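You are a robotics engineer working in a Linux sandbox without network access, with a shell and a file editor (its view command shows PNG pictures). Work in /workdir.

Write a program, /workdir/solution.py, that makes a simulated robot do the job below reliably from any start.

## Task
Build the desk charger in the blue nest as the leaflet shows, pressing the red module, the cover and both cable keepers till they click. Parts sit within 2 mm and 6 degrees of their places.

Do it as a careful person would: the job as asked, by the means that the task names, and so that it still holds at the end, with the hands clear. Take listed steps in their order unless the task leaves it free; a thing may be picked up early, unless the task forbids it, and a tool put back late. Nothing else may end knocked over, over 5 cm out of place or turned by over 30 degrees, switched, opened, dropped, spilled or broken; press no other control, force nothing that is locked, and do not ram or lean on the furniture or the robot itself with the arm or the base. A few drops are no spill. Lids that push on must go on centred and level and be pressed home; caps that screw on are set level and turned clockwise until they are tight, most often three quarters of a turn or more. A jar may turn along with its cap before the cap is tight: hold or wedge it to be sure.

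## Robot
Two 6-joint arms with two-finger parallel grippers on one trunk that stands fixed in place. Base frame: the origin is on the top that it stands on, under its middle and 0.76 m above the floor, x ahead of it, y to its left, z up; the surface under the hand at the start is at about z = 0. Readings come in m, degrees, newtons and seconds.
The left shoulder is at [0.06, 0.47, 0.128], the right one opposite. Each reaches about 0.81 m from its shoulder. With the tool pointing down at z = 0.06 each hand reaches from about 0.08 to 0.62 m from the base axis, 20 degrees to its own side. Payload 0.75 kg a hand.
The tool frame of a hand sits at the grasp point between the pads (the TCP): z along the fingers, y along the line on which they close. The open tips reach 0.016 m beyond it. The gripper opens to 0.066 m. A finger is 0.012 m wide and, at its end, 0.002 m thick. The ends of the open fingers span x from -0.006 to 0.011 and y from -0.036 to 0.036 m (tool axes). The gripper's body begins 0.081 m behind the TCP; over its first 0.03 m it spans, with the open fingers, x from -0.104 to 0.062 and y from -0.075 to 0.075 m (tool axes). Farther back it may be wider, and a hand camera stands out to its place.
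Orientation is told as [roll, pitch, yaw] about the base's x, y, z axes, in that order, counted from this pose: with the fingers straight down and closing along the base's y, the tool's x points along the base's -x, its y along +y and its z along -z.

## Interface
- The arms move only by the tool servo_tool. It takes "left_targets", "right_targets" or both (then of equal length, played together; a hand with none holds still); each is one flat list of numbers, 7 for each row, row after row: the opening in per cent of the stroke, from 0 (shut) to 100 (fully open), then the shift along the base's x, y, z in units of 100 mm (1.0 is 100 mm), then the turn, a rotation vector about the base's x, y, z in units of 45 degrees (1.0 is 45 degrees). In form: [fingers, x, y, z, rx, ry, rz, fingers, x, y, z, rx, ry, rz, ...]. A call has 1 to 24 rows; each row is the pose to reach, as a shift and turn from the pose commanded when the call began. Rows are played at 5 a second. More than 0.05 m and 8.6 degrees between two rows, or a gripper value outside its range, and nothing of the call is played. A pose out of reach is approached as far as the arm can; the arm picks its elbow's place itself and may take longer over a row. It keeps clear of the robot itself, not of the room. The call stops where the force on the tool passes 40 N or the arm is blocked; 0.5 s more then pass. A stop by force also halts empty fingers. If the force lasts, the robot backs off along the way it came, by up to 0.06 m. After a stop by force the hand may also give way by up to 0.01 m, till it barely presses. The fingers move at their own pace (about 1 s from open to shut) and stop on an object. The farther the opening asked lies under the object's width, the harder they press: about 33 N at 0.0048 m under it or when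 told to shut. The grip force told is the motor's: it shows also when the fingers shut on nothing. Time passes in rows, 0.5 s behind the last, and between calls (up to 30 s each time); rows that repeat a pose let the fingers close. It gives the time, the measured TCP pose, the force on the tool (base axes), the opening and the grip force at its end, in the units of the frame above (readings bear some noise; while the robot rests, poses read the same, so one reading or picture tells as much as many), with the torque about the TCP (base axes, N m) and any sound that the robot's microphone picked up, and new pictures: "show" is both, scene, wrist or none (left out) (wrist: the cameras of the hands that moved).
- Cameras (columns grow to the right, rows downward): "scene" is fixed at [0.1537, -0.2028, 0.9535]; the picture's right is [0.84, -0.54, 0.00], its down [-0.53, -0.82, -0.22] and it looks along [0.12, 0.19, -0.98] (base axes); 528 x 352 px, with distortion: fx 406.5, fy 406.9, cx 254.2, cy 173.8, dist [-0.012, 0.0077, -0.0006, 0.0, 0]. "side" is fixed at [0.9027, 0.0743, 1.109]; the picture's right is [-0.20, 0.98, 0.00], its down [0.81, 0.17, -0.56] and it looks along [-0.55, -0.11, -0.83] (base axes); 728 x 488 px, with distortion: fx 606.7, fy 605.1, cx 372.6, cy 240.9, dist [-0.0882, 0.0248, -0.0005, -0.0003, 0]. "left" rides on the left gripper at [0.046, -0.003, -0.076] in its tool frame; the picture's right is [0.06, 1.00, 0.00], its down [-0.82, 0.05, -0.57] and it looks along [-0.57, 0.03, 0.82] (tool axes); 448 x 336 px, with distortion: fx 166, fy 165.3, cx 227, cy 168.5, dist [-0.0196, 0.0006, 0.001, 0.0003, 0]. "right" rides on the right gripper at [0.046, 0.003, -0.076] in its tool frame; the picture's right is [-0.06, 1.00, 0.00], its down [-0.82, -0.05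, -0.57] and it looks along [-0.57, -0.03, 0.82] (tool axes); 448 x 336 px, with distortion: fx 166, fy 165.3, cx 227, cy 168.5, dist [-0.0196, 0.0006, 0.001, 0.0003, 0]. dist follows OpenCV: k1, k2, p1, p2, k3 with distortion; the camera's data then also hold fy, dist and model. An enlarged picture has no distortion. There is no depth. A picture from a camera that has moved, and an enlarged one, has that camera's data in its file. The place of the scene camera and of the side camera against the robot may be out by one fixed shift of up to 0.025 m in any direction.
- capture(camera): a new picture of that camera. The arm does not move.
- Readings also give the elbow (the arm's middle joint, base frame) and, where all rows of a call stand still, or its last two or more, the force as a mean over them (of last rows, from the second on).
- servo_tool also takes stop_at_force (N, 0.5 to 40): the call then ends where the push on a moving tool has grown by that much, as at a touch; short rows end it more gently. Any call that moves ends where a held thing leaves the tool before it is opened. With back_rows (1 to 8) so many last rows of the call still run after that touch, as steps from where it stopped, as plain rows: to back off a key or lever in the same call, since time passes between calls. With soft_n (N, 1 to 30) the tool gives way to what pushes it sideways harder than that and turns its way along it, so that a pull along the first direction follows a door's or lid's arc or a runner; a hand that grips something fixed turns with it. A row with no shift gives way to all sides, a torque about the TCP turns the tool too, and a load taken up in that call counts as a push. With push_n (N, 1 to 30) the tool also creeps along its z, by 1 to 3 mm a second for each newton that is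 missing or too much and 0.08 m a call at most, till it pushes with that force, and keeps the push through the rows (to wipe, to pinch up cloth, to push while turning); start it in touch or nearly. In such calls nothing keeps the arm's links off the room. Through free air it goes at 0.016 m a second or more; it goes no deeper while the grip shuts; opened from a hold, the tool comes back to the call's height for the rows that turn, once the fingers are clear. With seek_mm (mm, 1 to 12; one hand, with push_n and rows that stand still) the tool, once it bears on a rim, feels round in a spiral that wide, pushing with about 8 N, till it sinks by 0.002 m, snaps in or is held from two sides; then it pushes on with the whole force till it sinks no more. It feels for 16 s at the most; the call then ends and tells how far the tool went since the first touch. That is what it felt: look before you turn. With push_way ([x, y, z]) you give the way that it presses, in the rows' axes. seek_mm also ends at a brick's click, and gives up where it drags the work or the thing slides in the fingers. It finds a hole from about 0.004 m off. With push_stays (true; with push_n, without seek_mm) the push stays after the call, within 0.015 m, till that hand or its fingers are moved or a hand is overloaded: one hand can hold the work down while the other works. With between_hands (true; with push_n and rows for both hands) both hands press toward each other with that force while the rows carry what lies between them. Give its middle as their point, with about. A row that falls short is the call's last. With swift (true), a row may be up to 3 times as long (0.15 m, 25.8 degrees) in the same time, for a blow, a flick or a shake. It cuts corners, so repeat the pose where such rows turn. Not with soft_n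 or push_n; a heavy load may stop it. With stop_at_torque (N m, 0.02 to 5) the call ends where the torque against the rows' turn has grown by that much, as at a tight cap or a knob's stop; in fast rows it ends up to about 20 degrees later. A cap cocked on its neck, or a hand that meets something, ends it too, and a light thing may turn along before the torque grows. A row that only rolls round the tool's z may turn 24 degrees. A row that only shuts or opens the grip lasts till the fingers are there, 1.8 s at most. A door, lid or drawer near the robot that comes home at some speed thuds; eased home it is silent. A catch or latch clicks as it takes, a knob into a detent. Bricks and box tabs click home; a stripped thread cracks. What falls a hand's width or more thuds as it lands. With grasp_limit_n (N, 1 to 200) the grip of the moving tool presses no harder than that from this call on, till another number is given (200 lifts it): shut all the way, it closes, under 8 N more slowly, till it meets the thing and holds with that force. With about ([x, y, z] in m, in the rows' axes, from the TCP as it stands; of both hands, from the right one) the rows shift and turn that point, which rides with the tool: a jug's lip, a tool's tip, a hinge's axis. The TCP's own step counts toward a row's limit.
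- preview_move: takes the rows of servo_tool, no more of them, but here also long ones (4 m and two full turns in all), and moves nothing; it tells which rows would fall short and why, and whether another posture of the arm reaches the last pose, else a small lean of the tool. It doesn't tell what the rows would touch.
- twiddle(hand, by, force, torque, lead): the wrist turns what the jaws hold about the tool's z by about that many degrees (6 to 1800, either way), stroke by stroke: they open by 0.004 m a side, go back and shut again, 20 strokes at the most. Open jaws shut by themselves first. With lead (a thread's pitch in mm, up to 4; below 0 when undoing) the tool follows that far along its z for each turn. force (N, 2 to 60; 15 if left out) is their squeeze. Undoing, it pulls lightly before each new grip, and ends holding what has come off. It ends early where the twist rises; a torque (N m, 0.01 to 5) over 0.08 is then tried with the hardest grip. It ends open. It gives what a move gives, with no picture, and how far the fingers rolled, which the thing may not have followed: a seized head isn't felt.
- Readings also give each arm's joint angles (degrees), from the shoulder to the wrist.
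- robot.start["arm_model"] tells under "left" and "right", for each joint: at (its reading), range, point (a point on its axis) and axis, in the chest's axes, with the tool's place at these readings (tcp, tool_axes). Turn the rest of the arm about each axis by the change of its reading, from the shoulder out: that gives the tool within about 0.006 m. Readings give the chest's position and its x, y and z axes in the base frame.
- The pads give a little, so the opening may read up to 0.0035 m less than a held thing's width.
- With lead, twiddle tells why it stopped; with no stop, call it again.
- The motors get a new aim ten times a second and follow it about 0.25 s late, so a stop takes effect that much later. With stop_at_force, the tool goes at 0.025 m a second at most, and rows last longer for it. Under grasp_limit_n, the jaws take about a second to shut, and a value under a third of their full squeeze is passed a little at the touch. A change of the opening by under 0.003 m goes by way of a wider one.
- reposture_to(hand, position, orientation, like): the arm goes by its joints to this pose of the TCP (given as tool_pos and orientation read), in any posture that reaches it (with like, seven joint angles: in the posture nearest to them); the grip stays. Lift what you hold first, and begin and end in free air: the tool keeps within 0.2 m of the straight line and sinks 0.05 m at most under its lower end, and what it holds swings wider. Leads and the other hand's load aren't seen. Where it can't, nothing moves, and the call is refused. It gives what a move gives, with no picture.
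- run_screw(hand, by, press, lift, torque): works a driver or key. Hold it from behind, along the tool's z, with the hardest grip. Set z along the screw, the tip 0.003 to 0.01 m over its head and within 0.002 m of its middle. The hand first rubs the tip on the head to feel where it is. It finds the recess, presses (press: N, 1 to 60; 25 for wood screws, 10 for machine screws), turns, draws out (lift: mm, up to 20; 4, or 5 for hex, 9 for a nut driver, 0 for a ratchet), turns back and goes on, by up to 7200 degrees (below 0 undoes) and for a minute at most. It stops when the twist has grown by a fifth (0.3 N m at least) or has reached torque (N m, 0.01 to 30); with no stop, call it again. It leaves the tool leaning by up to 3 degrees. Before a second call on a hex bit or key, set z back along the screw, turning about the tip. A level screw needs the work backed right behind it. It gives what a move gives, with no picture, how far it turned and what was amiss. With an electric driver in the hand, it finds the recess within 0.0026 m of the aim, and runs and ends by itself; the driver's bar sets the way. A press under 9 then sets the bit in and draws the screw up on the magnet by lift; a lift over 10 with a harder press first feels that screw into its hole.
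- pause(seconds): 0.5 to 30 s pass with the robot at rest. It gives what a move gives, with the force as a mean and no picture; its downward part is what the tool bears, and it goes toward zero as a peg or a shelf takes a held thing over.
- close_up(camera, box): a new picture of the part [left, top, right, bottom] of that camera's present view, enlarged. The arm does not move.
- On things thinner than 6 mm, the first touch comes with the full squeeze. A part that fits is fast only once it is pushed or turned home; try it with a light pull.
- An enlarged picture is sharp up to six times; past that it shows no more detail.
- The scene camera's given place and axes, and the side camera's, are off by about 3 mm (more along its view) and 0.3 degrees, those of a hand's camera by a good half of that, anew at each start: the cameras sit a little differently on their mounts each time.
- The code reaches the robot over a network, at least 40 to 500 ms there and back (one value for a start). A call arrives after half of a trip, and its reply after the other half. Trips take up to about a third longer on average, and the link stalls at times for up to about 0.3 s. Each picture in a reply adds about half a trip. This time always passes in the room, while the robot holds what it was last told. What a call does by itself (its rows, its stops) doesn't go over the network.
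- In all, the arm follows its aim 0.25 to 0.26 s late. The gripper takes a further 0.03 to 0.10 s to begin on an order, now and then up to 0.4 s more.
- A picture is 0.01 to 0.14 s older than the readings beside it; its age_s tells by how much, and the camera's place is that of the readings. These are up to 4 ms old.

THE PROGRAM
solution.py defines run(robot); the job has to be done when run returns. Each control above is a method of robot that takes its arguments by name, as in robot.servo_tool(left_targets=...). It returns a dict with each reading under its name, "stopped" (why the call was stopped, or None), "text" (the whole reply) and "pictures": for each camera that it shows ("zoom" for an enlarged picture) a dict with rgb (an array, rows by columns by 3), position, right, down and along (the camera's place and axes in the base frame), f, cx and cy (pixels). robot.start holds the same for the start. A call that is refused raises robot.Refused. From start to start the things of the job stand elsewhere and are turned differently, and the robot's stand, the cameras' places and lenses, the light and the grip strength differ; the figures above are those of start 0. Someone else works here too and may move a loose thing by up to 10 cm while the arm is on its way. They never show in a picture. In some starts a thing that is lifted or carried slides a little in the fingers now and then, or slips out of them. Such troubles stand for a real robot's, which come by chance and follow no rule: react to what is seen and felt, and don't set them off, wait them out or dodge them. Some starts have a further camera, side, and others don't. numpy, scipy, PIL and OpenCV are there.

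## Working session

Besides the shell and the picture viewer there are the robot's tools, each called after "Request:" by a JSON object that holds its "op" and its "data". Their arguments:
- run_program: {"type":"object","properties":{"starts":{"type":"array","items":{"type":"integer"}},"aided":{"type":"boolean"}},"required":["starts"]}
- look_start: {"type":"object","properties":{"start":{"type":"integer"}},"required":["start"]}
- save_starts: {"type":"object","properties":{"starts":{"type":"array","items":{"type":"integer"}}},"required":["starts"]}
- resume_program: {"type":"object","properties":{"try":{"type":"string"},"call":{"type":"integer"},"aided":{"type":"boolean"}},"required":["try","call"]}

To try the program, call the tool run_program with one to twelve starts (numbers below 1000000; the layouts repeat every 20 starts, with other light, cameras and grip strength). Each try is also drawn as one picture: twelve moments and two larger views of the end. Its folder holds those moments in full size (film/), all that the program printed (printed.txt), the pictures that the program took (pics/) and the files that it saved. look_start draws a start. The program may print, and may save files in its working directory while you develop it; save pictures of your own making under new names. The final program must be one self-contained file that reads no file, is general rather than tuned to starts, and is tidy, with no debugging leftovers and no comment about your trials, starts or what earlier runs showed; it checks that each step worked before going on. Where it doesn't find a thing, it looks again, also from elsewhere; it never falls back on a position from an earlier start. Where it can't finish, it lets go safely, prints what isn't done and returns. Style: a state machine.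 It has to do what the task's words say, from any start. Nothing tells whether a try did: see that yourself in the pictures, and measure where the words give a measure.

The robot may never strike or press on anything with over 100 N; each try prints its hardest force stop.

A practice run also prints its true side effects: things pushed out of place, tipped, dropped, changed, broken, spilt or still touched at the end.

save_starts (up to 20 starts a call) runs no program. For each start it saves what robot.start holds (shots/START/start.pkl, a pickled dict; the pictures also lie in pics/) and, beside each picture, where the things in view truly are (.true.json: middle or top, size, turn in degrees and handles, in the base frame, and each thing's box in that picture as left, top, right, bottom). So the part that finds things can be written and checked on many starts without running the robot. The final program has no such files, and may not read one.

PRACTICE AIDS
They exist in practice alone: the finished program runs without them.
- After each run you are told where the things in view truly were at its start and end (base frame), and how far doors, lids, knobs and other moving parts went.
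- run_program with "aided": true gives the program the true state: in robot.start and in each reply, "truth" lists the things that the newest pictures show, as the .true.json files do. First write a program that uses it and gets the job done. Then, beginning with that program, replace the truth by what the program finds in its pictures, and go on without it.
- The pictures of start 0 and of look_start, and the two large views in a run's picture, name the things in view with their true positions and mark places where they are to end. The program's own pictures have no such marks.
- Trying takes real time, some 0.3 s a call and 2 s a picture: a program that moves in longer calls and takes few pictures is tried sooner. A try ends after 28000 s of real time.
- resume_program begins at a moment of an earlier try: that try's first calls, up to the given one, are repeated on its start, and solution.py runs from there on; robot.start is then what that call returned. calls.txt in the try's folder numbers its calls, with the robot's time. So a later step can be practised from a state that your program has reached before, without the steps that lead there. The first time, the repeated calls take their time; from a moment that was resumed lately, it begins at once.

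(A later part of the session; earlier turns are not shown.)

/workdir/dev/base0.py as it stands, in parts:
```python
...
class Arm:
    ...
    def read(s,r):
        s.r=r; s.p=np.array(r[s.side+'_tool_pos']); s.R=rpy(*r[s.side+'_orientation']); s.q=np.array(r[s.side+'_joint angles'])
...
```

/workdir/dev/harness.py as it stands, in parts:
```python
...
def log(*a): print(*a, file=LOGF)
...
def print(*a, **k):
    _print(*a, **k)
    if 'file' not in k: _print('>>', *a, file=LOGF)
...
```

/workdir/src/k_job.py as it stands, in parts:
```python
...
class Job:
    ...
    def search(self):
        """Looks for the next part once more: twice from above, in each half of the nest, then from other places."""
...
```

```bash
cd /workdir; n=$(grep -n "TRIAL first cable keeper lift" runs/037_start1040/log.txt | cut -d: -f1); tail -n +$n runs/037_start1040/log.txt | grep -v "^     mv" | cut -c1-170 | head -170
```

```text
TRIAL first cable keeper lift
   bear 3 [193.38 -62.12  75.2 ] F [-0.6 -2.2  7.6]
TRIAL first cable keeper tiltx
   bear 3 [193.09 -61.61  75.02] F [-1.  -2.6  7.5]
TRIAL first cable keeper tilty
   bear 3 [192.97 -61.81  74.9 ] F [-0.3 -1.6  7.2]
TRIAL first cable keeper twist
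   bear 3 [193.79 -62.11  74.8 ] F [0.6 0.2 8.9]
STATE 304 first cable keeper check t=636 real=1022
   track 0306 COVER NO sup [0.56 0.79] inn [-0.69  4.78  3.12  2.26  0.54  0.04] z 7.7
>> first cable keeper: the work is not where it was
STATE 306 first cable keeper recover t=638 real=1025
STATE 306 first cable keeper review t=638 real=1025
   track top TRAY OK sup [0.71] inn [ 0.48  0.44  0.72  0.05  0.05 -0.05] z 1.0
   nest [192.58 -73.85  10.5 ] moved [ 0.01  0.   -0.01  0.01 -0.   -0.01]
   nest [192.6  -73.82  10.5 ] moved [ 0.03  0.03 -0.    0.   -0.    0.  ]
STATE 318 first cable keeper inspect t=654 real=1049
   track 0320 NEST OK sup [0.89 0.89] inn [ 0.24  0.6   0.11  0.79 -0.25 -0.15] z 2.7
   track 0320 COVER NO sup [0.54] inn [-0.02  0.47  2.02  1.5   0.25  0.17] z 6.7
   track 0320 COVER OK sup [0.54 0.82] inn [-1.15  3.87  2.73  2.19  1.36  0.29] z 3.3
   misfit [-0.04 -0.2  -0.18  0.48 -0.01  0.01]
STATE 320 first cable keeper find t=658 real=1053
   adopt 0324 KEEPER [190.08 -62.47  60.65] yaw -75.6 tilt 2.5 sup [0.87 0.88] z [60.95 60.95]
   misfit [-3.06  0.24  3.69 -0.69  2.48 -0.16]
STATE 324 first cable keeper accept t=669 real=1074
STATE 324 second cable keeper find t=669 real=1074
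   adopt 0329 KEEPER [447.16 -24.92  21.62] yaw 129.6 tilt 0.4 sup [0.7  0.71] z [21.05 22.11]
   misfit [ -50.06 -258.44  -37.54    0.14    0.17   24.96]
STATE 329 second cable keeper choose t=684 real=1093
   plan 1.17 right w 14 final lean 15/15 tip [0.   2.51 7.27] goal [184.23 -41.69  49.09]
STATE 329 second cable keeper pick t=684 real=1093
   track 0331 KEEPER OK sup [0.74 0.75] inn [ 0.34  0.51  0.03 -0.21 -0.08 -0.03] z 1.0
   track 0340 KEEPER OK sup [0.77 0.78] inn [-0.06  0.12 -0.47  0.12  0.35  0.12] z 0.8
STATE 340 second cable keeper carry t=704 real=1119
STATE 341 second cable keeper align t=708 real=1125
   track 0342 KEEPER OK sup [0.82 0.8 ] inn [-0.08 -0.03 -0.22  0.23  0.54  0.56] z 1.3
   track 0342 NEST OK sup [0.65 0.65] inn [ 0.58  0.29 -0.33  0.05 -0.15  0.03] z 1.3
   track 0342 COVER NO sup [0.73] inn [-0.68  3.54  1.58  1.91  0.23  0.04] z 9.2
   track 0342 HOUSING NO sup [0.75] inn [ 0.16  2.72 -0.64  0.28 -0.16 -0.26] z 6.9
   track 0344 KEEPER OK sup [0.81 0.81] inn [-0.18  0.    0.05  0.19  0.27  0.09] z 0.6
   track 0344 COVER OK sup [0.7  0.74] inn [-0.42  3.33  2.    0.73 -0.93 -0.86] z 5.3
   track 0344 NEST OK sup [0.61] inn [ 0.49  0.03 -0.02 -0.44 -0.39  0.26] z 2.2
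STATE 344 second cable keeper insert t=712 real=1135
   SOUND 347 {'heard': 'snap'}
   TEXT ['heard: snap']
   misfit [ 2.68  0.28  4.92 -0.49 -0.74  0.37]
   misfit [ 2.39  0.39  4.91 -0.29 -0.75  0.27]
STATE 352 second cable keeper check t=728 real=1163
   track 0354 COVER OK sup [0.77 0.77] inn [-1.29  3.25  2.08  1.97  0.04 -0.54] z 7.0
   track 0354 NEST OK sup [0.84] inn [-0.49 -0.05  0.17 -0.08 -0.21  0.02] z 1.6
   track 0354 HOUSING OK sup [0.59] inn [ 0.07  0.85 -0.05  0.04 -0.19 -0.14] z 1.7
   track 0354 KEEPER OK sup [0.88 0.87] inn [ 0.07  0.08  0.04  1.2   0.83 -0.37] z 0.9
   track 0356 NEST OK sup [0.7  0.71] inn [-0.16  3.19 -1.09 -0.62  1.44  0.02] z 3.7
   track 0356 COVER NO sup [0.62] inn [ 2.09 -4.94  2.88  0.96 -0.45 -0.07] z 10.5
   track 0356 KEEPER OK sup [0.86 0.86] inn [0.85 1.26 0.16 1.05 0.61 0.5 ] z 2.5
   misfit [ 1.82  0.16  4.64  0.23 -2.27  0.18]
>> second cable keeper: it does not sit in its place
STATE 356 second cable keeper recover t=736 real=1174
STATE 356 second cable keeper review t=736 real=1174
   track top TRAY OK sup [0.72] inn [ 0.46  0.35  0.7   0.03  0.04 -0.03] z 1.0
   nest [192.48 -73.85  10.5 ] moved [ 0.01 -0.   -0.    0.   -0.   -0.  ]
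   nest [192.45 -73.88  10.5 ] moved [-0.03 -0.03 -0.    0.   -0.   -0.  ]
STATE 368 second cable keeper inspect t=752 real=1199
   track 0370 NEST OK sup [0.88 0.88] inn [-0.06  0.43  0.09  0.64 -0.06 -0.06] z 2.1
   track 0370 COVER NO sup [0.82] inn [-1.    2.15  2.93  1.83  0.87  0.06] z 11.3
   track 0370 COVER OK sup [0.82 0.82] inn [-1.05  2.16  2.97  1.82  1.07  0.07] z 5.8
   misfit [-0.25 -0.35 -0.09  0.45  0.05  0.04]
   track 0370 KEEPER OK sup [0.78 0.77] inn [-0.26  1.07  3.25  1.42  0.66 -0.53] z 4.2
   misfit [-1.78 -0.15  1.84 -0.47  1.76 -0.39]
STATE 370 second cable keeper find t=756 real=1204
   adopt 0374 KEEPER [183.89 -39.94  61.88] yaw -75.1 tilt 2.3 sup [0.86 0.84] z [61.54 62.13]
   misfit [-0.79 -0.01  4.68 -0.56  2.28  0.46]
STATE 374 second cable keeper accept t=767 real=1227
STATE 374 second cable keeper inspect t=767 real=1227
   track 0376 NEST OK sup [0.85 0.85] inn [ 0.44 -0.97 -1.01 -0.46  0.05  0.04] z 3.0
   track 0376 COVER NO sup [0.8] inn [-0.01  2.16  1.66  2.09  0.83 -0.51] z 8.5
   track 0376 HOUSING NO sup [0.8] inn [-1.95  3.06  0.97 -0.23  1.83  0.29] z 13.1
   track 0376 COVER OK sup [0.8  0.81] inn [ 0.07  2.17  1.84  2.72  0.96 -0.74] z 4.1
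   misfit [-2.32 -0.32  1.16  0.14  2.3  -0.16]
   track 0376 KEEPER OK sup [0.85 0.86] inn [ 0.31 -1.11 -0.18 -0.89 -0.55  0.08] z 2.5
   misfit [-0.48  0.32  1.85 -0.34  1.09 -0.75]
   track 0376 KEEPER OK sup [0.86 0.86] inn [ 0.4   0.4   0.67 -1.08 -0.08  0.79] z 2.0
   misfit [-0.02 -0.43  0.72 -0.22  0.68  0.5 ]
STATE 376 second cable keeper finish t=774 real=1236
>> The charger is built.
>> END done 6 calls 378 t=784 real=1248 cpu=99
```

```bash
cd /workdir; n=$(grep -n "TRIAL first cable keeper twist" runs/037_start351/log.txt | cut -d: -f1); tail -n +$n runs/037_start351/log.txt | cut -c1-150 | grep -v "track top\|   nest \[" | head -150
```

```text
TRIAL first cable keeper twist
     mv 294 r cont to [183.55  71.1   73.28] miss [-0.45  1.01  1.86] F [0.3 3.6 1.4] w 13.0
     mv 295 r cont to [183.25  71.    73.28] miss [-0.6   0.91  1.86] F [0.9 4.  1.7] w 13.1
     mv 296 r cont to [183.06  71.    73.28] miss [-0.64  0.92  1.86] F [0.3 3.4 0.9] w 13.5
     mv 297 r cont to [182.76  70.7   73.39] miss [-0.79  0.64  1.97] F [ -2.9 -10.6  -1.3] w 13.5
     mv 298 r cont to [182.66  70.9   73.39] miss [-0.74  0.87  1.97] F [0.1 6.5 1.2] w 14.3
     mv 299 r cont to [183.16  71.3   73.18] miss [-0.99  1.21  2.76] F [-0.9 -0.2  0.8] w 12.9
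   bear 3 [183.06  71.2   73.09] F [ -2.7 -10.5   5.6]
     mv 301 r cont to [183.16  71.1   73.19] miss [ 0.1 -0.1  0.1] F [ 0.2  0.5 -1. ] w 12.9
     mv 302 r cont to [183.16  71.1   73.3 ] miss [0.  0.  0.1] F [-0.5  0.5 -1.3] w 12.9
     mv 304 r cont to [182.89  70.8   85.  ] miss [-0.27 -0.4  -0.39] F [-0.1 -5.8 -1.1] w 18.8
     mv 305 r free to [182.93  70.04 101.62] miss [ 0.03 -0.76  0.61] F [ -3.2 -15.4  -4.5] w 18.8
STATE 305 first cable keeper check t=591 real=1007
     mv 306 r free to [184.86  64.67 115.79] miss [-1.16  1.04 -1.23] F [-0.8 -0.8 -1.6] w 65.9
   track 0307 COVER NO sup [0.71 0.71] inn [-0.86  2.42  2.27  2.78  0.01  1.11] z 7.8
>> first cable keeper: the work is not where it was
STATE 307 first cable keeper recover t=593 real=1011
STATE 307 first cable keeper review t=593 real=1011
     mv 309 r free to [-108.35 -369.73  200.36] miss [-0.71  1.1   1.98] F [ 0.9 -1.2 -0.7] w 65.9
     mv 324 l free to [194.88  59.56 175.85] miss [-0.28  1.42  0.32] F [-2.1  7.2 -3.7] w 65.5
STATE 325 first cable keeper inspect t=611 real=1040
     mv 326 l free to [189.04  74.58  97.53] miss [ 1.34 -0.42 -0.08] F [ 0.9 -2.2 -0.2] w 65.5
   track 0327 NEST OK sup [0.6 0.6] inn [ 0.58 -0.92  0.09  0.13  0.06  0.02] z 1.6
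   track 0327 COVER NO sup [0.72] inn [-0.65  3.16  2.24  4.34 -0.7   1.02] z 13.4
   track 0327 COVER OK sup [0.72 0.72] inn [-0.65  3.29  2.35  4.55 -0.7   0.99] z 5.3
   misfit [ 0.33  0.51 -0.02  0.32  0.11  0.45]
STATE 327 first cable keeper find t=614 real=1045
     mv 328 l free to [179.77  72.93 118.26] miss [0.06 0.27 0.34] F [ 0.1 -0.8  0.4] w 65.5
     mv 330 l free to [186.02  64.47 118.38] miss [-0.27  1.24 -1.05] F [-3.   7.6 -3.6] w 65.5
   adopt 0331 KEEPER [183.61  67.81  60.79] yaw -4.6 tilt 4.8 sup [0.87 0.85] z [61.13 60.97]
   misfit [-0.42  1.15  3.79  4.56 -0.04  0.98]
STATE 331 first cable keeper accept t=625 real=1066
STATE 331 second cable keeper find t=625 real=1066
     mv 333 l free to [-112.91  366.78  200.52] miss [ 0.4  -0.7   0.91] F [ 2.3  0.2 -0.1] w 65.5
     mv 334 r free to [ 258.07 -110.62   63.64] miss [-1.38 -0.92 -1.3 ] F [-3.  -4.1 -2.3] w 65.9
     mv 336 r free to [ 270.68 -102.63   66.59] miss [-0.57 -0.18 -1.05] F [-2.4 -3.2 -0.9] w 65.9
     mv 339 r free to [ 259.81 -101.06   65.4 ] miss [-0.02  1.98  1.77] F [ 0.4  1.1 -0.3] w 65.9
   adopt 0340 KEEPER [ 268.21 -104.85    8.02] yaw -59.5 tilt 178.2 sup [0.51 0.45 0.5 ] z [8.85 5.6  8.77]
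   misfit [-124.4   164.3   -47.5   -81.31 -158.85    1.25]
STATE 340 second cable keeper choose t=656 real=1102
   plan 6.69 right w 14 stage lean 43/45 tip [ 0.  -0.   9.5] goal [ 212. -110.   13.]
STATE 340 second cable keeper pick t=656 real=1106
     mv 342 r free to [275.53 -99.41  53.31] miss [-0.16  0.59  1.14] F [-3.1 -2.2 -0.2] w 22.7
   track 0343 KEEPER OK sup [0.45 0.47] inn [ 0.63 -2.4  -1.11 -0.62 -0.62 -0.31] z 2.5
     mv 344 r free to [ 275.61 -100.48   37.39] miss [0.05 0.66 1.28] F [-3.  -3.8  0.3] w 22.7
     mv 345 r free to [ 275.32 -100.35   27.77] miss [-0.28  0.85  7.66] F [ -7.8 -11.4   5.6] w 22.7
     mv 346 r free to [ 275.54 -100.04   27.58] miss [-0.06  1.16  7.47] F [2.4 3.5 8.1] w 22.3
     mv 347 r free to [275.53 -99.85  27.57] miss [-0.07  1.35  7.46] F [2.1 2.5 7.5] w 22.3
     mv 348 r free to [275.74 -99.84  27.87] miss [0.14 1.36 7.76] F [-4.2 -4.8  6.7] w 22.5
>> second cable keeper: something is in the way of the fingers
STATE 348 second cable keeper recover t=680 real=1133
     mv 349 r cont to [276.09 -99.3   56.4 ] miss [ 0.35  0.54 -1.48] F [-0.2  1.3 -0.1] w 22.5
STATE 349 second cable keeper review t=683 real=1137
     mv 351 r free to [-110.   -369.93  199.57] miss [-2.6   1.29  1.25] F [-2.8 -0.5  3.7] w 22.5
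     mv 366 l free to [195.64  57.42 174.47] miss [-0.63  0.14 -1.08] F [-0.1  2.7 -1.7] w 65.5
STATE 367 second cable keeper inspect t=702 real=1169
     mv 368 l free to [188.18  74.05  98.59] miss [ 0.63 -0.41  0.95] F [ 2.2 -2.1  1.1] w 65.5
   track 0369 NEST OK sup [0.61 0.61] inn [ 0.43 -0.44  0.3   0.08  0.04  0.01] z 1.1
   track 0369 COVER NO sup [0.73] inn [-0.19  2.4   2.15  4.07 -0.6   0.73] z 12.6
   track 0369 COVER OK sup [0.73 0.72] inn [-0.19  2.4   2.15  4.07 -0.6   0.73] z 4.8
   misfit [0.06 0.88 0.2  0.65 0.11 0.59]
   track 0369 KEEPER OK sup [0.89 0.89] inn [ 0.16  0.81  2.77  2.56 -0.06  0.13] z 3.9
   misfit [-0.41 -0.07  0.84  1.76 -0.11  1.  ]
STATE 369 second cable keeper find t=706 real=1174
     mv 370 l free to [-112.6   368.51  199.71] miss [0.4  0.49 0.01] F [2.6 0.1 0. ] w 65.5
     mv 371 r free to [ 262.05 -110.51   64.26] miss [-0.97 -1.08 -2.63] F [-0.4 -0.2 -1.6] w 66.1
     mv 373 r free to [267.9  -96.12  63.73] miss [-0.53 -0.84 -1.22] F [-1.6 -0.8 -1.6] w 66.1
     mv 376 r free to [255.28 -99.4   63.96] miss [-0.39  0.49  0.07] F [ 1.5  2.1 -1.1] w 66.1
   adopt 0377 KEEPER [ 268.2  -106.57    8.  ] yaw -58.9 tilt 175.8 sup [0.54 0.47 0.5 ] z [8.49 5.8  7.39]
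   misfit [ 124.69 -165.42  -47.46 -157.49   79.69   -2.42]
STATE 377 second cable keeper choose t=729 real=1204
   plan 6.63 right w 14 stage lean 41/45 tip [0.  0.  9.5] goal [ 228. -110.   13.]
STATE 377 second cable keeper pick t=729 real=1208
     mv 378 r free to [ 278.73 -101.2    47.9 ] miss [-0.68 -0.78 -0.8 ] F [-6.1 -8.  -2.1] w 23.2
   track 0379 KEEPER OK sup [0.48 0.41] inn [-0.33 -0.67 -0.25 -0.98 -2.18 -0.71] z 2.8
     mv 380 r free to [ 279.45 -100.68   32.99] miss [0.4  0.09 0.25] F [-1.4 -2.  -0.7] w 23.2
     mv 381 r free to [279.27 -99.95  23.18] miss [0.27 0.75 6.44] F [2.3 2.6 6. ] w 23.2
     mv 382 r free to [279.27 -99.85  23.28] miss [0.27 0.85 6.53] F [1.3 0.8 5.9] w 23.2
     mv 383 r free to [279.27 -99.84  23.38] miss [0.27 0.85 6.64] F [-2.3 -2.7  6.1] w 23.2
     mv 384 r free to [279.27 -99.65  23.27] miss [0.27 1.04 6.53] F [1.1 1.  6.2] w 23.2
>> second cable keeper: something is in the way of the fingers
STATE 384 second cable keeper recover t=748 real=1231
     mv 385 r cont to [279.76 -98.48  53.5 ] miss [0.48 1.17 0.22] F [ 2.3  4.4 -1.3] w 23.2
STATE 385 second cable keeper review t=751 real=1235
     mv 387 r free to [-108.26 -370.39  201.  ] miss [-0.92  0.89  2.75] F [0.2 1.9 2.5] w 23.2
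     mv 402 l free to [196.43  58.27 175.04] miss [-0.07  1.1  -0.51] F [-2.6  9.2 -5.7] w 65.5
STATE 403 second cable keeper inspect t=768 real=1266
     mv 404 l free to [188.53  74.25  97.27] miss [ 0.78 -0.13 -0.38] F [-0.7  1.4 -0.5] w 65.5
   track 0405 NEST OK sup [0.59 0.59] inn [ 0.52 -0.9   0.32 -0.01  0.02  0.02] z 1.6
   track 0405 COVER NO sup [0.73] inn [-0.08  2.7   1.81  3.9  -0.66  0.68] z 12.1
   track 0405 COVER OK sup [0.73 0.72] inn [-0.08  2.7   1.81  3.9  -0.66  0.68] z 4.7
   misfit [0.04 0.68 0.34 0.72 0.14 0.62]
   track 0405 KEEPER OK sup [0.89 0.89] inn [ 0.29  1.44  2.04  2.23 -0.13  0.03] z 2.7
   misfit [-0.42 -0.05  0.99  1.95 -0.1   1.03]
STATE 405 second cable keeper find t=771 real=1271
     mv 406 l free to [-112.7   367.86  200.48] miss [ 0.31 -0.2   0.8 ] F [ 1.5  0.6 -0.3] w 65.5
     mv 407 r free to [ 261.16 -112.15   64.23] miss [-1.93 -1.36 -2.69] F [-2.  -3.3 -1.5] w 65.7
     mv 409 r free to [270.75 -99.97  63.58] miss [ 0.09 -1.55 -1.66] F [-1.1 -1.4 -2.5] w 65.7
     mv 412 r free to [ 255.44 -112.24   69.28] miss [-0.01  1.61  1.24] F [1.8 4.3 1.6] w 65.7
     mv 414 r free to [ 246.02 -118.58   65.65] miss [1.99 0.49 0.72] F [3.1 4.2 1.2] w 65.7
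   adopt 0415 KEEPER [258.38 -94.07   7.93] yaw -59.7 tilt 178.8 sup [0.53 0.49 0.44 0.49] z [4.2  7.5  7.24 6.5 ]
   misfit [-113.45  153.88  -47.61   82.03  159.29    0.51]
STATE 415 second cable keeper choose t=801 real=1312
   plan 18.33 right w 26 stage lean 46/45 tip [1.06 0.   8.44] goal [ 263.07 -166.      7.  ]
STATE 415 second cable keeper pick t=801 real=1315
     mv 417 r free to [ 261.47 -104.75   48.84] miss [-2.5  -1.68 -3.8 ] F [-1.4 -2.9 -5. ] w 34.7
   track 0418 KEEPER NO sup [0.54 0.41] inn [-1.9   2.06 -4.18  0.32  0.72  0.84] z 5.5
>> second cable keeper: it is no longer where it was seen
STATE 418 second cable keeper recover t=814 real=1330
     mv 419 r cont to [ 261.32 -104.75   79.63] miss [0.15 0.13 1.1 ] F [0.5 0.8 1.2] w 34.7
STATE 419 second cable keeper review t=818 real=1334
     mv 421 r free to [-108.72 -370.17  201.14] miss [-1.51  0.88  2.32] F [-1.6  3.2  2.7] w 34.7
     mv 436 l free to [196.75  56.67 174.51] miss [-0.03 -0.45 -1.04] F [-0.5  1.5 -0.7] w 65.5
STATE 437 second cable keeper inspect t=836 real=1364
     mv 438 l free to [187.88  74.41  97.12] miss [-0.11  0.06 -0.52] F [-1.6  4.7 -1.8] w 65.5
   track 0439 NEST OK sup [0.61 0.61] inn [ 0.19 -0.45  0.26  0.03  0.04  0.02] z 1.0
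   track 0439 COVER NO sup [0.73] inn [-0.18  2.67  1.89  3.91 -0.7   0.71] z 12.3
   track 0439 COVER OK sup [0.73 0.73] inn [-0.18  2.8   2.01  4.12 -0.67  0.66] z 4.8
   misfit [0.04 0.71 0.4  0.75 0.15 0.62]
   track 0439 KEEPER OK sup [0.89 0.89] inn [ 0.17  1.13  1.72  1.62 -0.24  0.06] z 2.5
   misfit [-0.43 -0.03  1.1   2.1  -0.1   1.04]
STATE 439 second cable keeper find t=839 real=1369
     mv 440 l free to [-112.94  368.64  200.26] miss [0.21 0.89 0.59] F [ 1.9  1.  -0.4] w 65.5
     mv 441 r free to [254.37 -99.63  66.39] miss [ 0.82 -1.75 -0.46] F [1.3 0.7 0.2] w 65.8
     mv 443 r free to [265.15 -92.03  69.31] miss [-0.2   0.51  0.41] F [0.3 1.  0. ] w 65.8
     mv 446 r free to [252.78 -93.15  67.94] miss [-1.46  1.48  0.11] F [ 1.1  0.9 -0.7] w 65.8
     mv 448 r free to [257.95 -91.93  68.2 ] miss [-0.87 -0.55 -0.07] F [-0.1  0.6 -0.5] w 65.8
   adopt 0449 KEEPER [261.2  -98.28   8.01] yaw 120.4 tilt 179.0 sup [0.53 0.5  0.51 0.55] z [10.3   8.02  9.3   5.57]
   misfit [ 116.54 -157.88  -47.43   81.57  158.92   -0.53]
STATE 449 second cable keeper choose t=868 real=1408
   plan 9.60 right w 14 stage lean 46/45 tip [ 0.  -0.   9.5] goal [ 212. -110.   13.]
STATE 449 second cable keeper pick t=868 real=1411
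     mv 450 r free to [ 252.02 -102.72   52.49] miss [-0.79 -0.18  0.72] F [0.3 2.1 2.1] w 22.7
   track 0451 KEEPER OK sup [0.43 0.43] inn [-0.37 -1.39 -1.23  0.02 -0.79 -0.29] z 2.2
     mv 452 r free to [ 252.18 -105.09   32.97] miss [-0.71 -2.07 -2.74] F [-0.7 -1.3 -0.2] w 22.7
     mv 453 r free to [ 252.68 -103.13   36.49] miss [-0.21 -0.11  0.79] F [ 0.   0.9 -1.2] w 22.7
     mv 454 r free to [255.14 -98.95  28.47] miss [2.14 4.27 8.76] F [-0.1 -3.   7.2] w 22.8
     mv 455 r free to [255.34 -98.86  28.67] miss [2.34 4.36 8.96] F [ 1.  -2.1  5.3] w 22.8
     mv 456 r free to [255.15 -98.48  28.64] miss [2.14 4.74 8.93] F [-0.5 -1.9  7.9] w 22.8
     mv 457 r free to [255.34 -97.93  28.57] miss [2.34 5.29 8.87] F [ 1.  -0.6  6.5] w 22.8
>> second cable keeper: something is in the way of the fingers
STATE 457 second cable keeper recover t=889 real=1437
     mv 458 r cont to [255.32 -96.95  58.9 ] miss [-0.02  0.98  0.33] F [1.2 2.  1. ] w 22.7
STATE 458 second cable keeper review t=892 real=1440
     mv 460 r free to [-109.08 -369.83  202.55] miss [-1.8   1.02  3.14] F [-1.4  0.3  3.4] w 22.7
     mv 475 l free to [196.4   57.01 175.1 ] miss [-0.41 -0.13 -0.45] F [-1.8  8.4 -3.8] w 65.5
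STATE 476 second cable keeper inspect t=910 real=1471
     mv 477 l free to [187.47  73.38  97.71] miss [-0.54 -0.98  0.07] F [ 0.5 -2.4  0.5] w 65.5
   track 0478 NEST OK sup [0.6 0.6] inn [ 0.32 -0.57  0.06  0.03 -0.02 -0.02] z 1.2
   track 0478 COVER NO sup [0.73] inn [-0.14  2.62  1.79  3.88 -0.66  0.65] z 12.1
```

```bash
cd /workdir; cat > dev/rise.py <<'E'
import re,glob,sys
import numpy as np
out=[]
for f in sorted(glob.glob('runs/02[5-9]*/log.txt')+glob.glob('runs/03[0-5]*/log.txt')):
    L=open(f).read().split('\n'); cur=None
    for i,l in enumerate(L):
        if l.startswith('STATE'): cur=l; s=i
        if "'snap'" in l and ' insert ' in cur:
            e=next((k for k in range(i,len(L)) if L[k].startswith('STATE')),len(L))
            P=[]
            for m in L[i:e]:
                g=re.search(r'(mv \d+ . \w+ to|bear \d+) \[(.*?)\].*F \[(.*?)\]',m)
                if g: P.append([float(x) for x in g.group(2).split()]+['bear' in m])
            P=np.array(P)[:-2]
            if len(P)>1: out.append((P[-1,2]-P[:,2].min(),np.linalg.norm(P[-1,:2]-P[0,:2]),f[5:-8],cur.split(' t=')[0][6:],P[:,3].any()))
print(len(out))
r=np.array([o[0] for o in out]); print(np.percentile(r,[50,75,90,95,99,100]).round(2))
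b=np.array([o[4] for o in out]); print('after bear',b.sum(),np.percentile(r[b],[50,75,90,95,99,100]).round(2))
for o in sorted(out,reverse=True)[:10]: print('%.1f %.1f'%o[:2],*o[2:])
E
python dev/rise.py; cat src/g_belief.py | sed -n 1,206p
```

```text
375
[0.1  0.2  0.41 0.63 1.08 3.36]
after bear 33 [0.11 0.2  0.49 0.81 1.35 1.39]
3.4 1.4 032_start329 638 second cable keeper insert False
1.4 0.2 033_start1011 426 first cable keeper insert False
1.4 0.2 034_start1019 253 red module insert True
1.3 0.2 034_start1015 550 second cable keeper insert True
1.0 0.3 035_start1032 408 top cover insert False
1.0 0.4 032_start315 607 second cable keeper insert False
0.9 0.7 033_start1007 422 first cable keeper insert False
0.9 0.5 032_start334 505 top cover insert False
0.9 1.1 028_start231 636 first cable keeper insert False
0.9 1.0 031_start310 515 first cable keeper insert False


# ---------------------------------------------------------------- what is believed about the room

class Thing:
    """A part, a fixture or a camera. Its local pose is in the base frame, or in its holder's tool frame."""

    def __init__(self, kind, local, holder=None):
        self.kind, self.local, self.holder, self.slot = kind, local, holder, None

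    @property
    def pose(self):
        return self.holder.pose @ self.local if self.holder else self.local

    @property
    def middle(self):
        return apply(self.pose, self.kind.model.middle)

    def correct(self, step):
        self.local = nudged(self.local, step)


class Camera(Thing):
    """A fixed camera or a hand's; gain takes out its colour cast."""

    def __init__(self, name, picture, local, holder=None):
        super().__init__(None, local, holder)
        self.name, self.f, self.centre = name, picture['f'], np.array([picture['cx'], picture['cy']])
        self.shape, self.gain = np.array(picture['rgb'].shape[1::-1]), np.ones(3, np.float32)

    def close_up(self, robot, point, field):
        """An enlarged picture of a field that wide, in mm, round a point."""
        local = apply(inv(self.pose), point)
        size = self.shape * np.clip(field / local[2] * self.f / self.shape[1], 1 / 6, 1)
        corner = np.clip(local[:2] / local[2] * self.f + self.centre - size / 2, 0, self.shape - size)
        return self.enlarged(robot, corner, size)

    def enlarged(self, robot, corner, size):
        picture = robot('close_up', camera=self.name, box=np.r_[corner, corner + size].tolist())['pictures']['zoom']
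        return dict(picture, rgb=picture['rgb'] * self.gain)

    def panorama(self, robot, area, resolution):
        """A view of a level area as if the camera looked straight down, joined from enlarged pictures."""
        local = apply(inv(self.pose), area)
        pixels = (local[:, :2] / local[:, 2:] * self.f + self.centre).astype(np.float32)
        low, high = np.maximum(pixels.min(0), 0), np.minimum(pixels.max(0), self.shape)
        size = self.shape / (resolution * local[:, 2].mean() / self.f)
        counts = np.ceil((high - low - 6) / (size - 6)).astype(int)
        tiles = []
        for corner in itertools.product(*(np.linspace(a, b, n) for a, b, n in zip(low, high - size, counts))):
            frame = outline(*np.c_[corner, corner + size]).astype(np.float32)
            if cv2.intersectConvexConvex(frame, cv2.convexHull(pixels))[0] > 100:
                tiles.append(self.enlarged(robot, np.array(corner), size))
        return top_view(tiles, self, area, resolution)


def top_view(tiles, source, area, resolution):
    """Joins pictures from one camera; rows of the result run along y and columns along x."""
    def lens(picture):
        return np.array([[picture['f'], 0, picture['cx']], [0, picture['f'], picture['cy']], [0, 0, 1]])

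    camera = pose(np.c_[Y, X, -Z], source.pose[:3, 3])
    cy, cx, _ = (camera[:3, 3] - area.min(0)) * resolution
    top = dict(f=camera[2, 3] * resolution, cx=cx, cy=cy)
    total = np.zeros((*(np.ptp(area[:, :2], axis=0) * resolution).astype(int), 4), np.float32)
    for tile in tiles:
        ramps = [np.minimum(np.arange(n), np.arange(n)[::-1]) for n in tile['rgb'].shape[:2]]
        fade = np.outer(*ramps).astype(np.float32)
        warp = lens(top) @ (inv(camera) @ source.pose)[:3, :3] @ np.linalg.inv(lens(tile))
        total += cv2.warpPerspective(np.dstack([tile['rgb'] * fade[..., None], fade]), warp, total.shape[1::-1])
    return View(dict(top, rgb=total[..., :3] / (total[..., 3:] + 1e-6)), camera, source)


WORLD = Thing(None, np.eye(4))


class Belief:
    """A Kalman filter over the arms' errors and the poses of the cameras and things."""

    def __init__(self):
        self.members, self.P = [], np.zeros((0, 0))

    def admit(self, member, spread):
        """Takes in an arm or thing, or forgets what was known of it, with these standard deviations."""
        if member.slot is None:
            member.slot = slice(len(self.P), len(self.P) + len(spread))
            self.members.append(member)
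            self.P = np.pad(self.P, (0, len(spread)))
        self.P[member.slot], self.P[:, member.slot] = 0, 0
        self.P[member.slot, member.slot] = np.diag(np.square(spread))

    def slope(self, thing, point):
        """How the thing's motion at a point, in the base's axes, depends on the state."""
        J = np.zeros((6, len(self.P)))
        tool = thing.holder.pose if thing.holder else np.eye(4)
        if thing.slot:
            J[:, thing.slot] = lever(point - (tool @ thing.local)[:3, 3]) @ both(tool)
        if thing.holder:
            J[:, thing.holder.slot] = lever(point - tool[:3, 3]) @ thing.holder.slope()
        return J

    def doubt(self, thing, other, slack=(0,) * 6):
        """The covariance of the thing's pose against the other's, if it may have moved by the slack."""
        point = thing.pose[:3, 3]
        H = self.slope(thing, point) - self.slope(other, point)
        axes = lever(point - thing.middle) @ both(thing.holder.pose if thing.holder else np.eye(4))
        return H @ self.P @ H.T + axes @ np.diag(np.square(slack)) @ axes.T

    def relate(self, thing, other, T, info):
        """Takes in that the thing has pose T if the other is where it is believed to be."""
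        start = other.pose
        relative, moved = inv(start) @ T, np.zeros(len(self.P))
        for _ in range(3):
            now, frame = thing.pose, other.pose
            axes = both(start @ inv(frame))
            H = axes @ (self.slope(thing, now[:3, 3]) - self.slope(other, now[:3, 3]))
            gain = self.P @ H.T @ np.linalg.solve(np.eye(6) + info @ H @ self.P @ H.T, info)
            step = gain @ (axes @ gap(frame @ relative, now) + H @ moved) - moved
            for member in self.members:
                member.correct(step[member.slot])
            moved += step
            if np.abs(step).max() < 0.3:
                break
        self.P -= gain @ H @ self.P
        self.P = (self.P + self.P.T) / 2

    def assume(self, thing, other, T, spread):
        """As relate, with a standard deviation for each of the other's axes."""
        axes = both(other.pose)
        self.relate(thing, other, T, axes @ np.diag(1 / np.square(spread)) @ axes.T)

    def loosen(self, things, spread, centre=None):
        """Allows that the things have moved together by about that much, by default round the first one's middle."""
        G = np.zeros((len(self.P), 6))
        if centre is None:
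            centre = apply(things[0].local, things[0].kind.model.middle)
        for thing in things:
            G[thing.slot] = lever(thing.local[:3, 3] - centre) * spread
        self.P += G @ G.T

    def age(self, arm):
        """Lets the part of the arm's error that changes with posture fade as the arm moves."""
        kept = np.exp(-np.linalg.norm(arm.joints - arm.noted) / 60)
        rows = np.arange(len(self.P))[arm.slot][arm.PASSING]
        arm.error[arm.PASSING] *= kept
        self.P[rows] *= kept
        self.P[:, rows] *= kept
        self.P[rows, rows] += (1 - kept ** 2) * arm.SPREAD[arm.PASSING] ** 2
        arm.noted = arm.joints

    def hand(self, thing, holder):
        """Passes a thing to an arm, or with None to the room."""
        self.age(holder or thing.holder)
        T = thing.pose
        before = self.slope(thing, T[:3, 3])
        thing.holder, thing.local = holder, inv(holder.pose) @ T if holder else T
        after = self.slope(thing, T[:3, 3])
        own = after[:, thing.slot].copy()
        after[:, thing.slot] = 0
        A = np.eye(len(self.P))
        A[thing.slot] = np.linalg.solve(own, before - after)
        self.P = A @ self.P @ A.T

    def sight(self, view, camera, thing, slack=(0,) * 6):
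        """Finds a thing in a view near where it is believed to be, or within the slack of that.

        Returns its pose, the share of its edges found and the information in them.
        """
        model, T = thing.kind.model, thing.pose
        scale = view.f / view.project(thing.middle)[1]
        doubt = self.doubt(thing, camera, slack) + np.diag([0.01, 0.01, 0.01, 0.02, 0.02, 0.02])
        ray, centred = unit(thing.middle - view.camera[:3, 3]), lever(thing.middle - T[:3, 3])
        across = (np.eye(3) - np.outer(ray, ray)) @ centred[:3]
        shifted, turned = np.trace(across @ doubt @ across.T) / 2, np.trace(doubt[3:, 3:]) * (0.004 * model.size) ** 2
        blur = scale * np.sqrt(shifted + turned)
        prior, fine = (T, np.linalg.inv(6 * doubt)), (2.5, 1.6, 1.0)

        def merit(result):
            miss = gap(result[0], prior[0])
            return result[1] - 0.004 * miss @ (6 * prior[1]) @ miss

        if blur > 0.2 * scale * model.size:
            T = Matcher(view, 110 / (scale * model.size)).best(model, T, 3 * blur)[1]
        widths = [w for w in (14, 9, 6, 4) if w < min(1.3 * blur, 0.04 * scale * model.size)] + list(fine)
        found = [fit(model, T, [view], widths, prior)]
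        if blur > 2.5:
            starts = [anneal(model, prior[0], view, doubt, seed) for seed in range(3 if blur > 6 else 1)]
            found += [fit(model, start, [view], fine, prior) for start in starts]
        return max(found, key=merit)

    def surprise(self, thing, other, T, info, slack=(0,) * 6):
        """How far a measured pose is from the believed one, in standard deviations."""
        miss, doubt = gap(T, thing.pose), self.doubt(thing, other, slack)
        return float(np.sqrt(abs(miss @ np.linalg.solve(np.eye(6) + info @ doubt, info @ miss))))


def tempered(info, model, T, eye):
    """The information of a fit, less what is lost because the model is not exact."""
    middle = apply(T, model.middle)
    ray = middle - eye
    floor = np.zeros((6, 6))
    floor[:3, :3] = (0.1 ** 2 + (0.0005 * np.linalg.norm(ray)) ** 2) * np.eye(3)
    floor[:3, :3] += np.outer(ray, ray) * (0.25 / model.size) ** 2
    floor[3:, 3:] = (np.eye(3) - 0.7 * np.outer(unit(ray), unit(ray))) * (30 / model.size) ** 2
    floor = lever(T[:3, 3] - middle) @ floor @ lever(T[:3, 3] - middle).T
    return np.linalg.solve(np.eye(6) + info @ floor, info)
```

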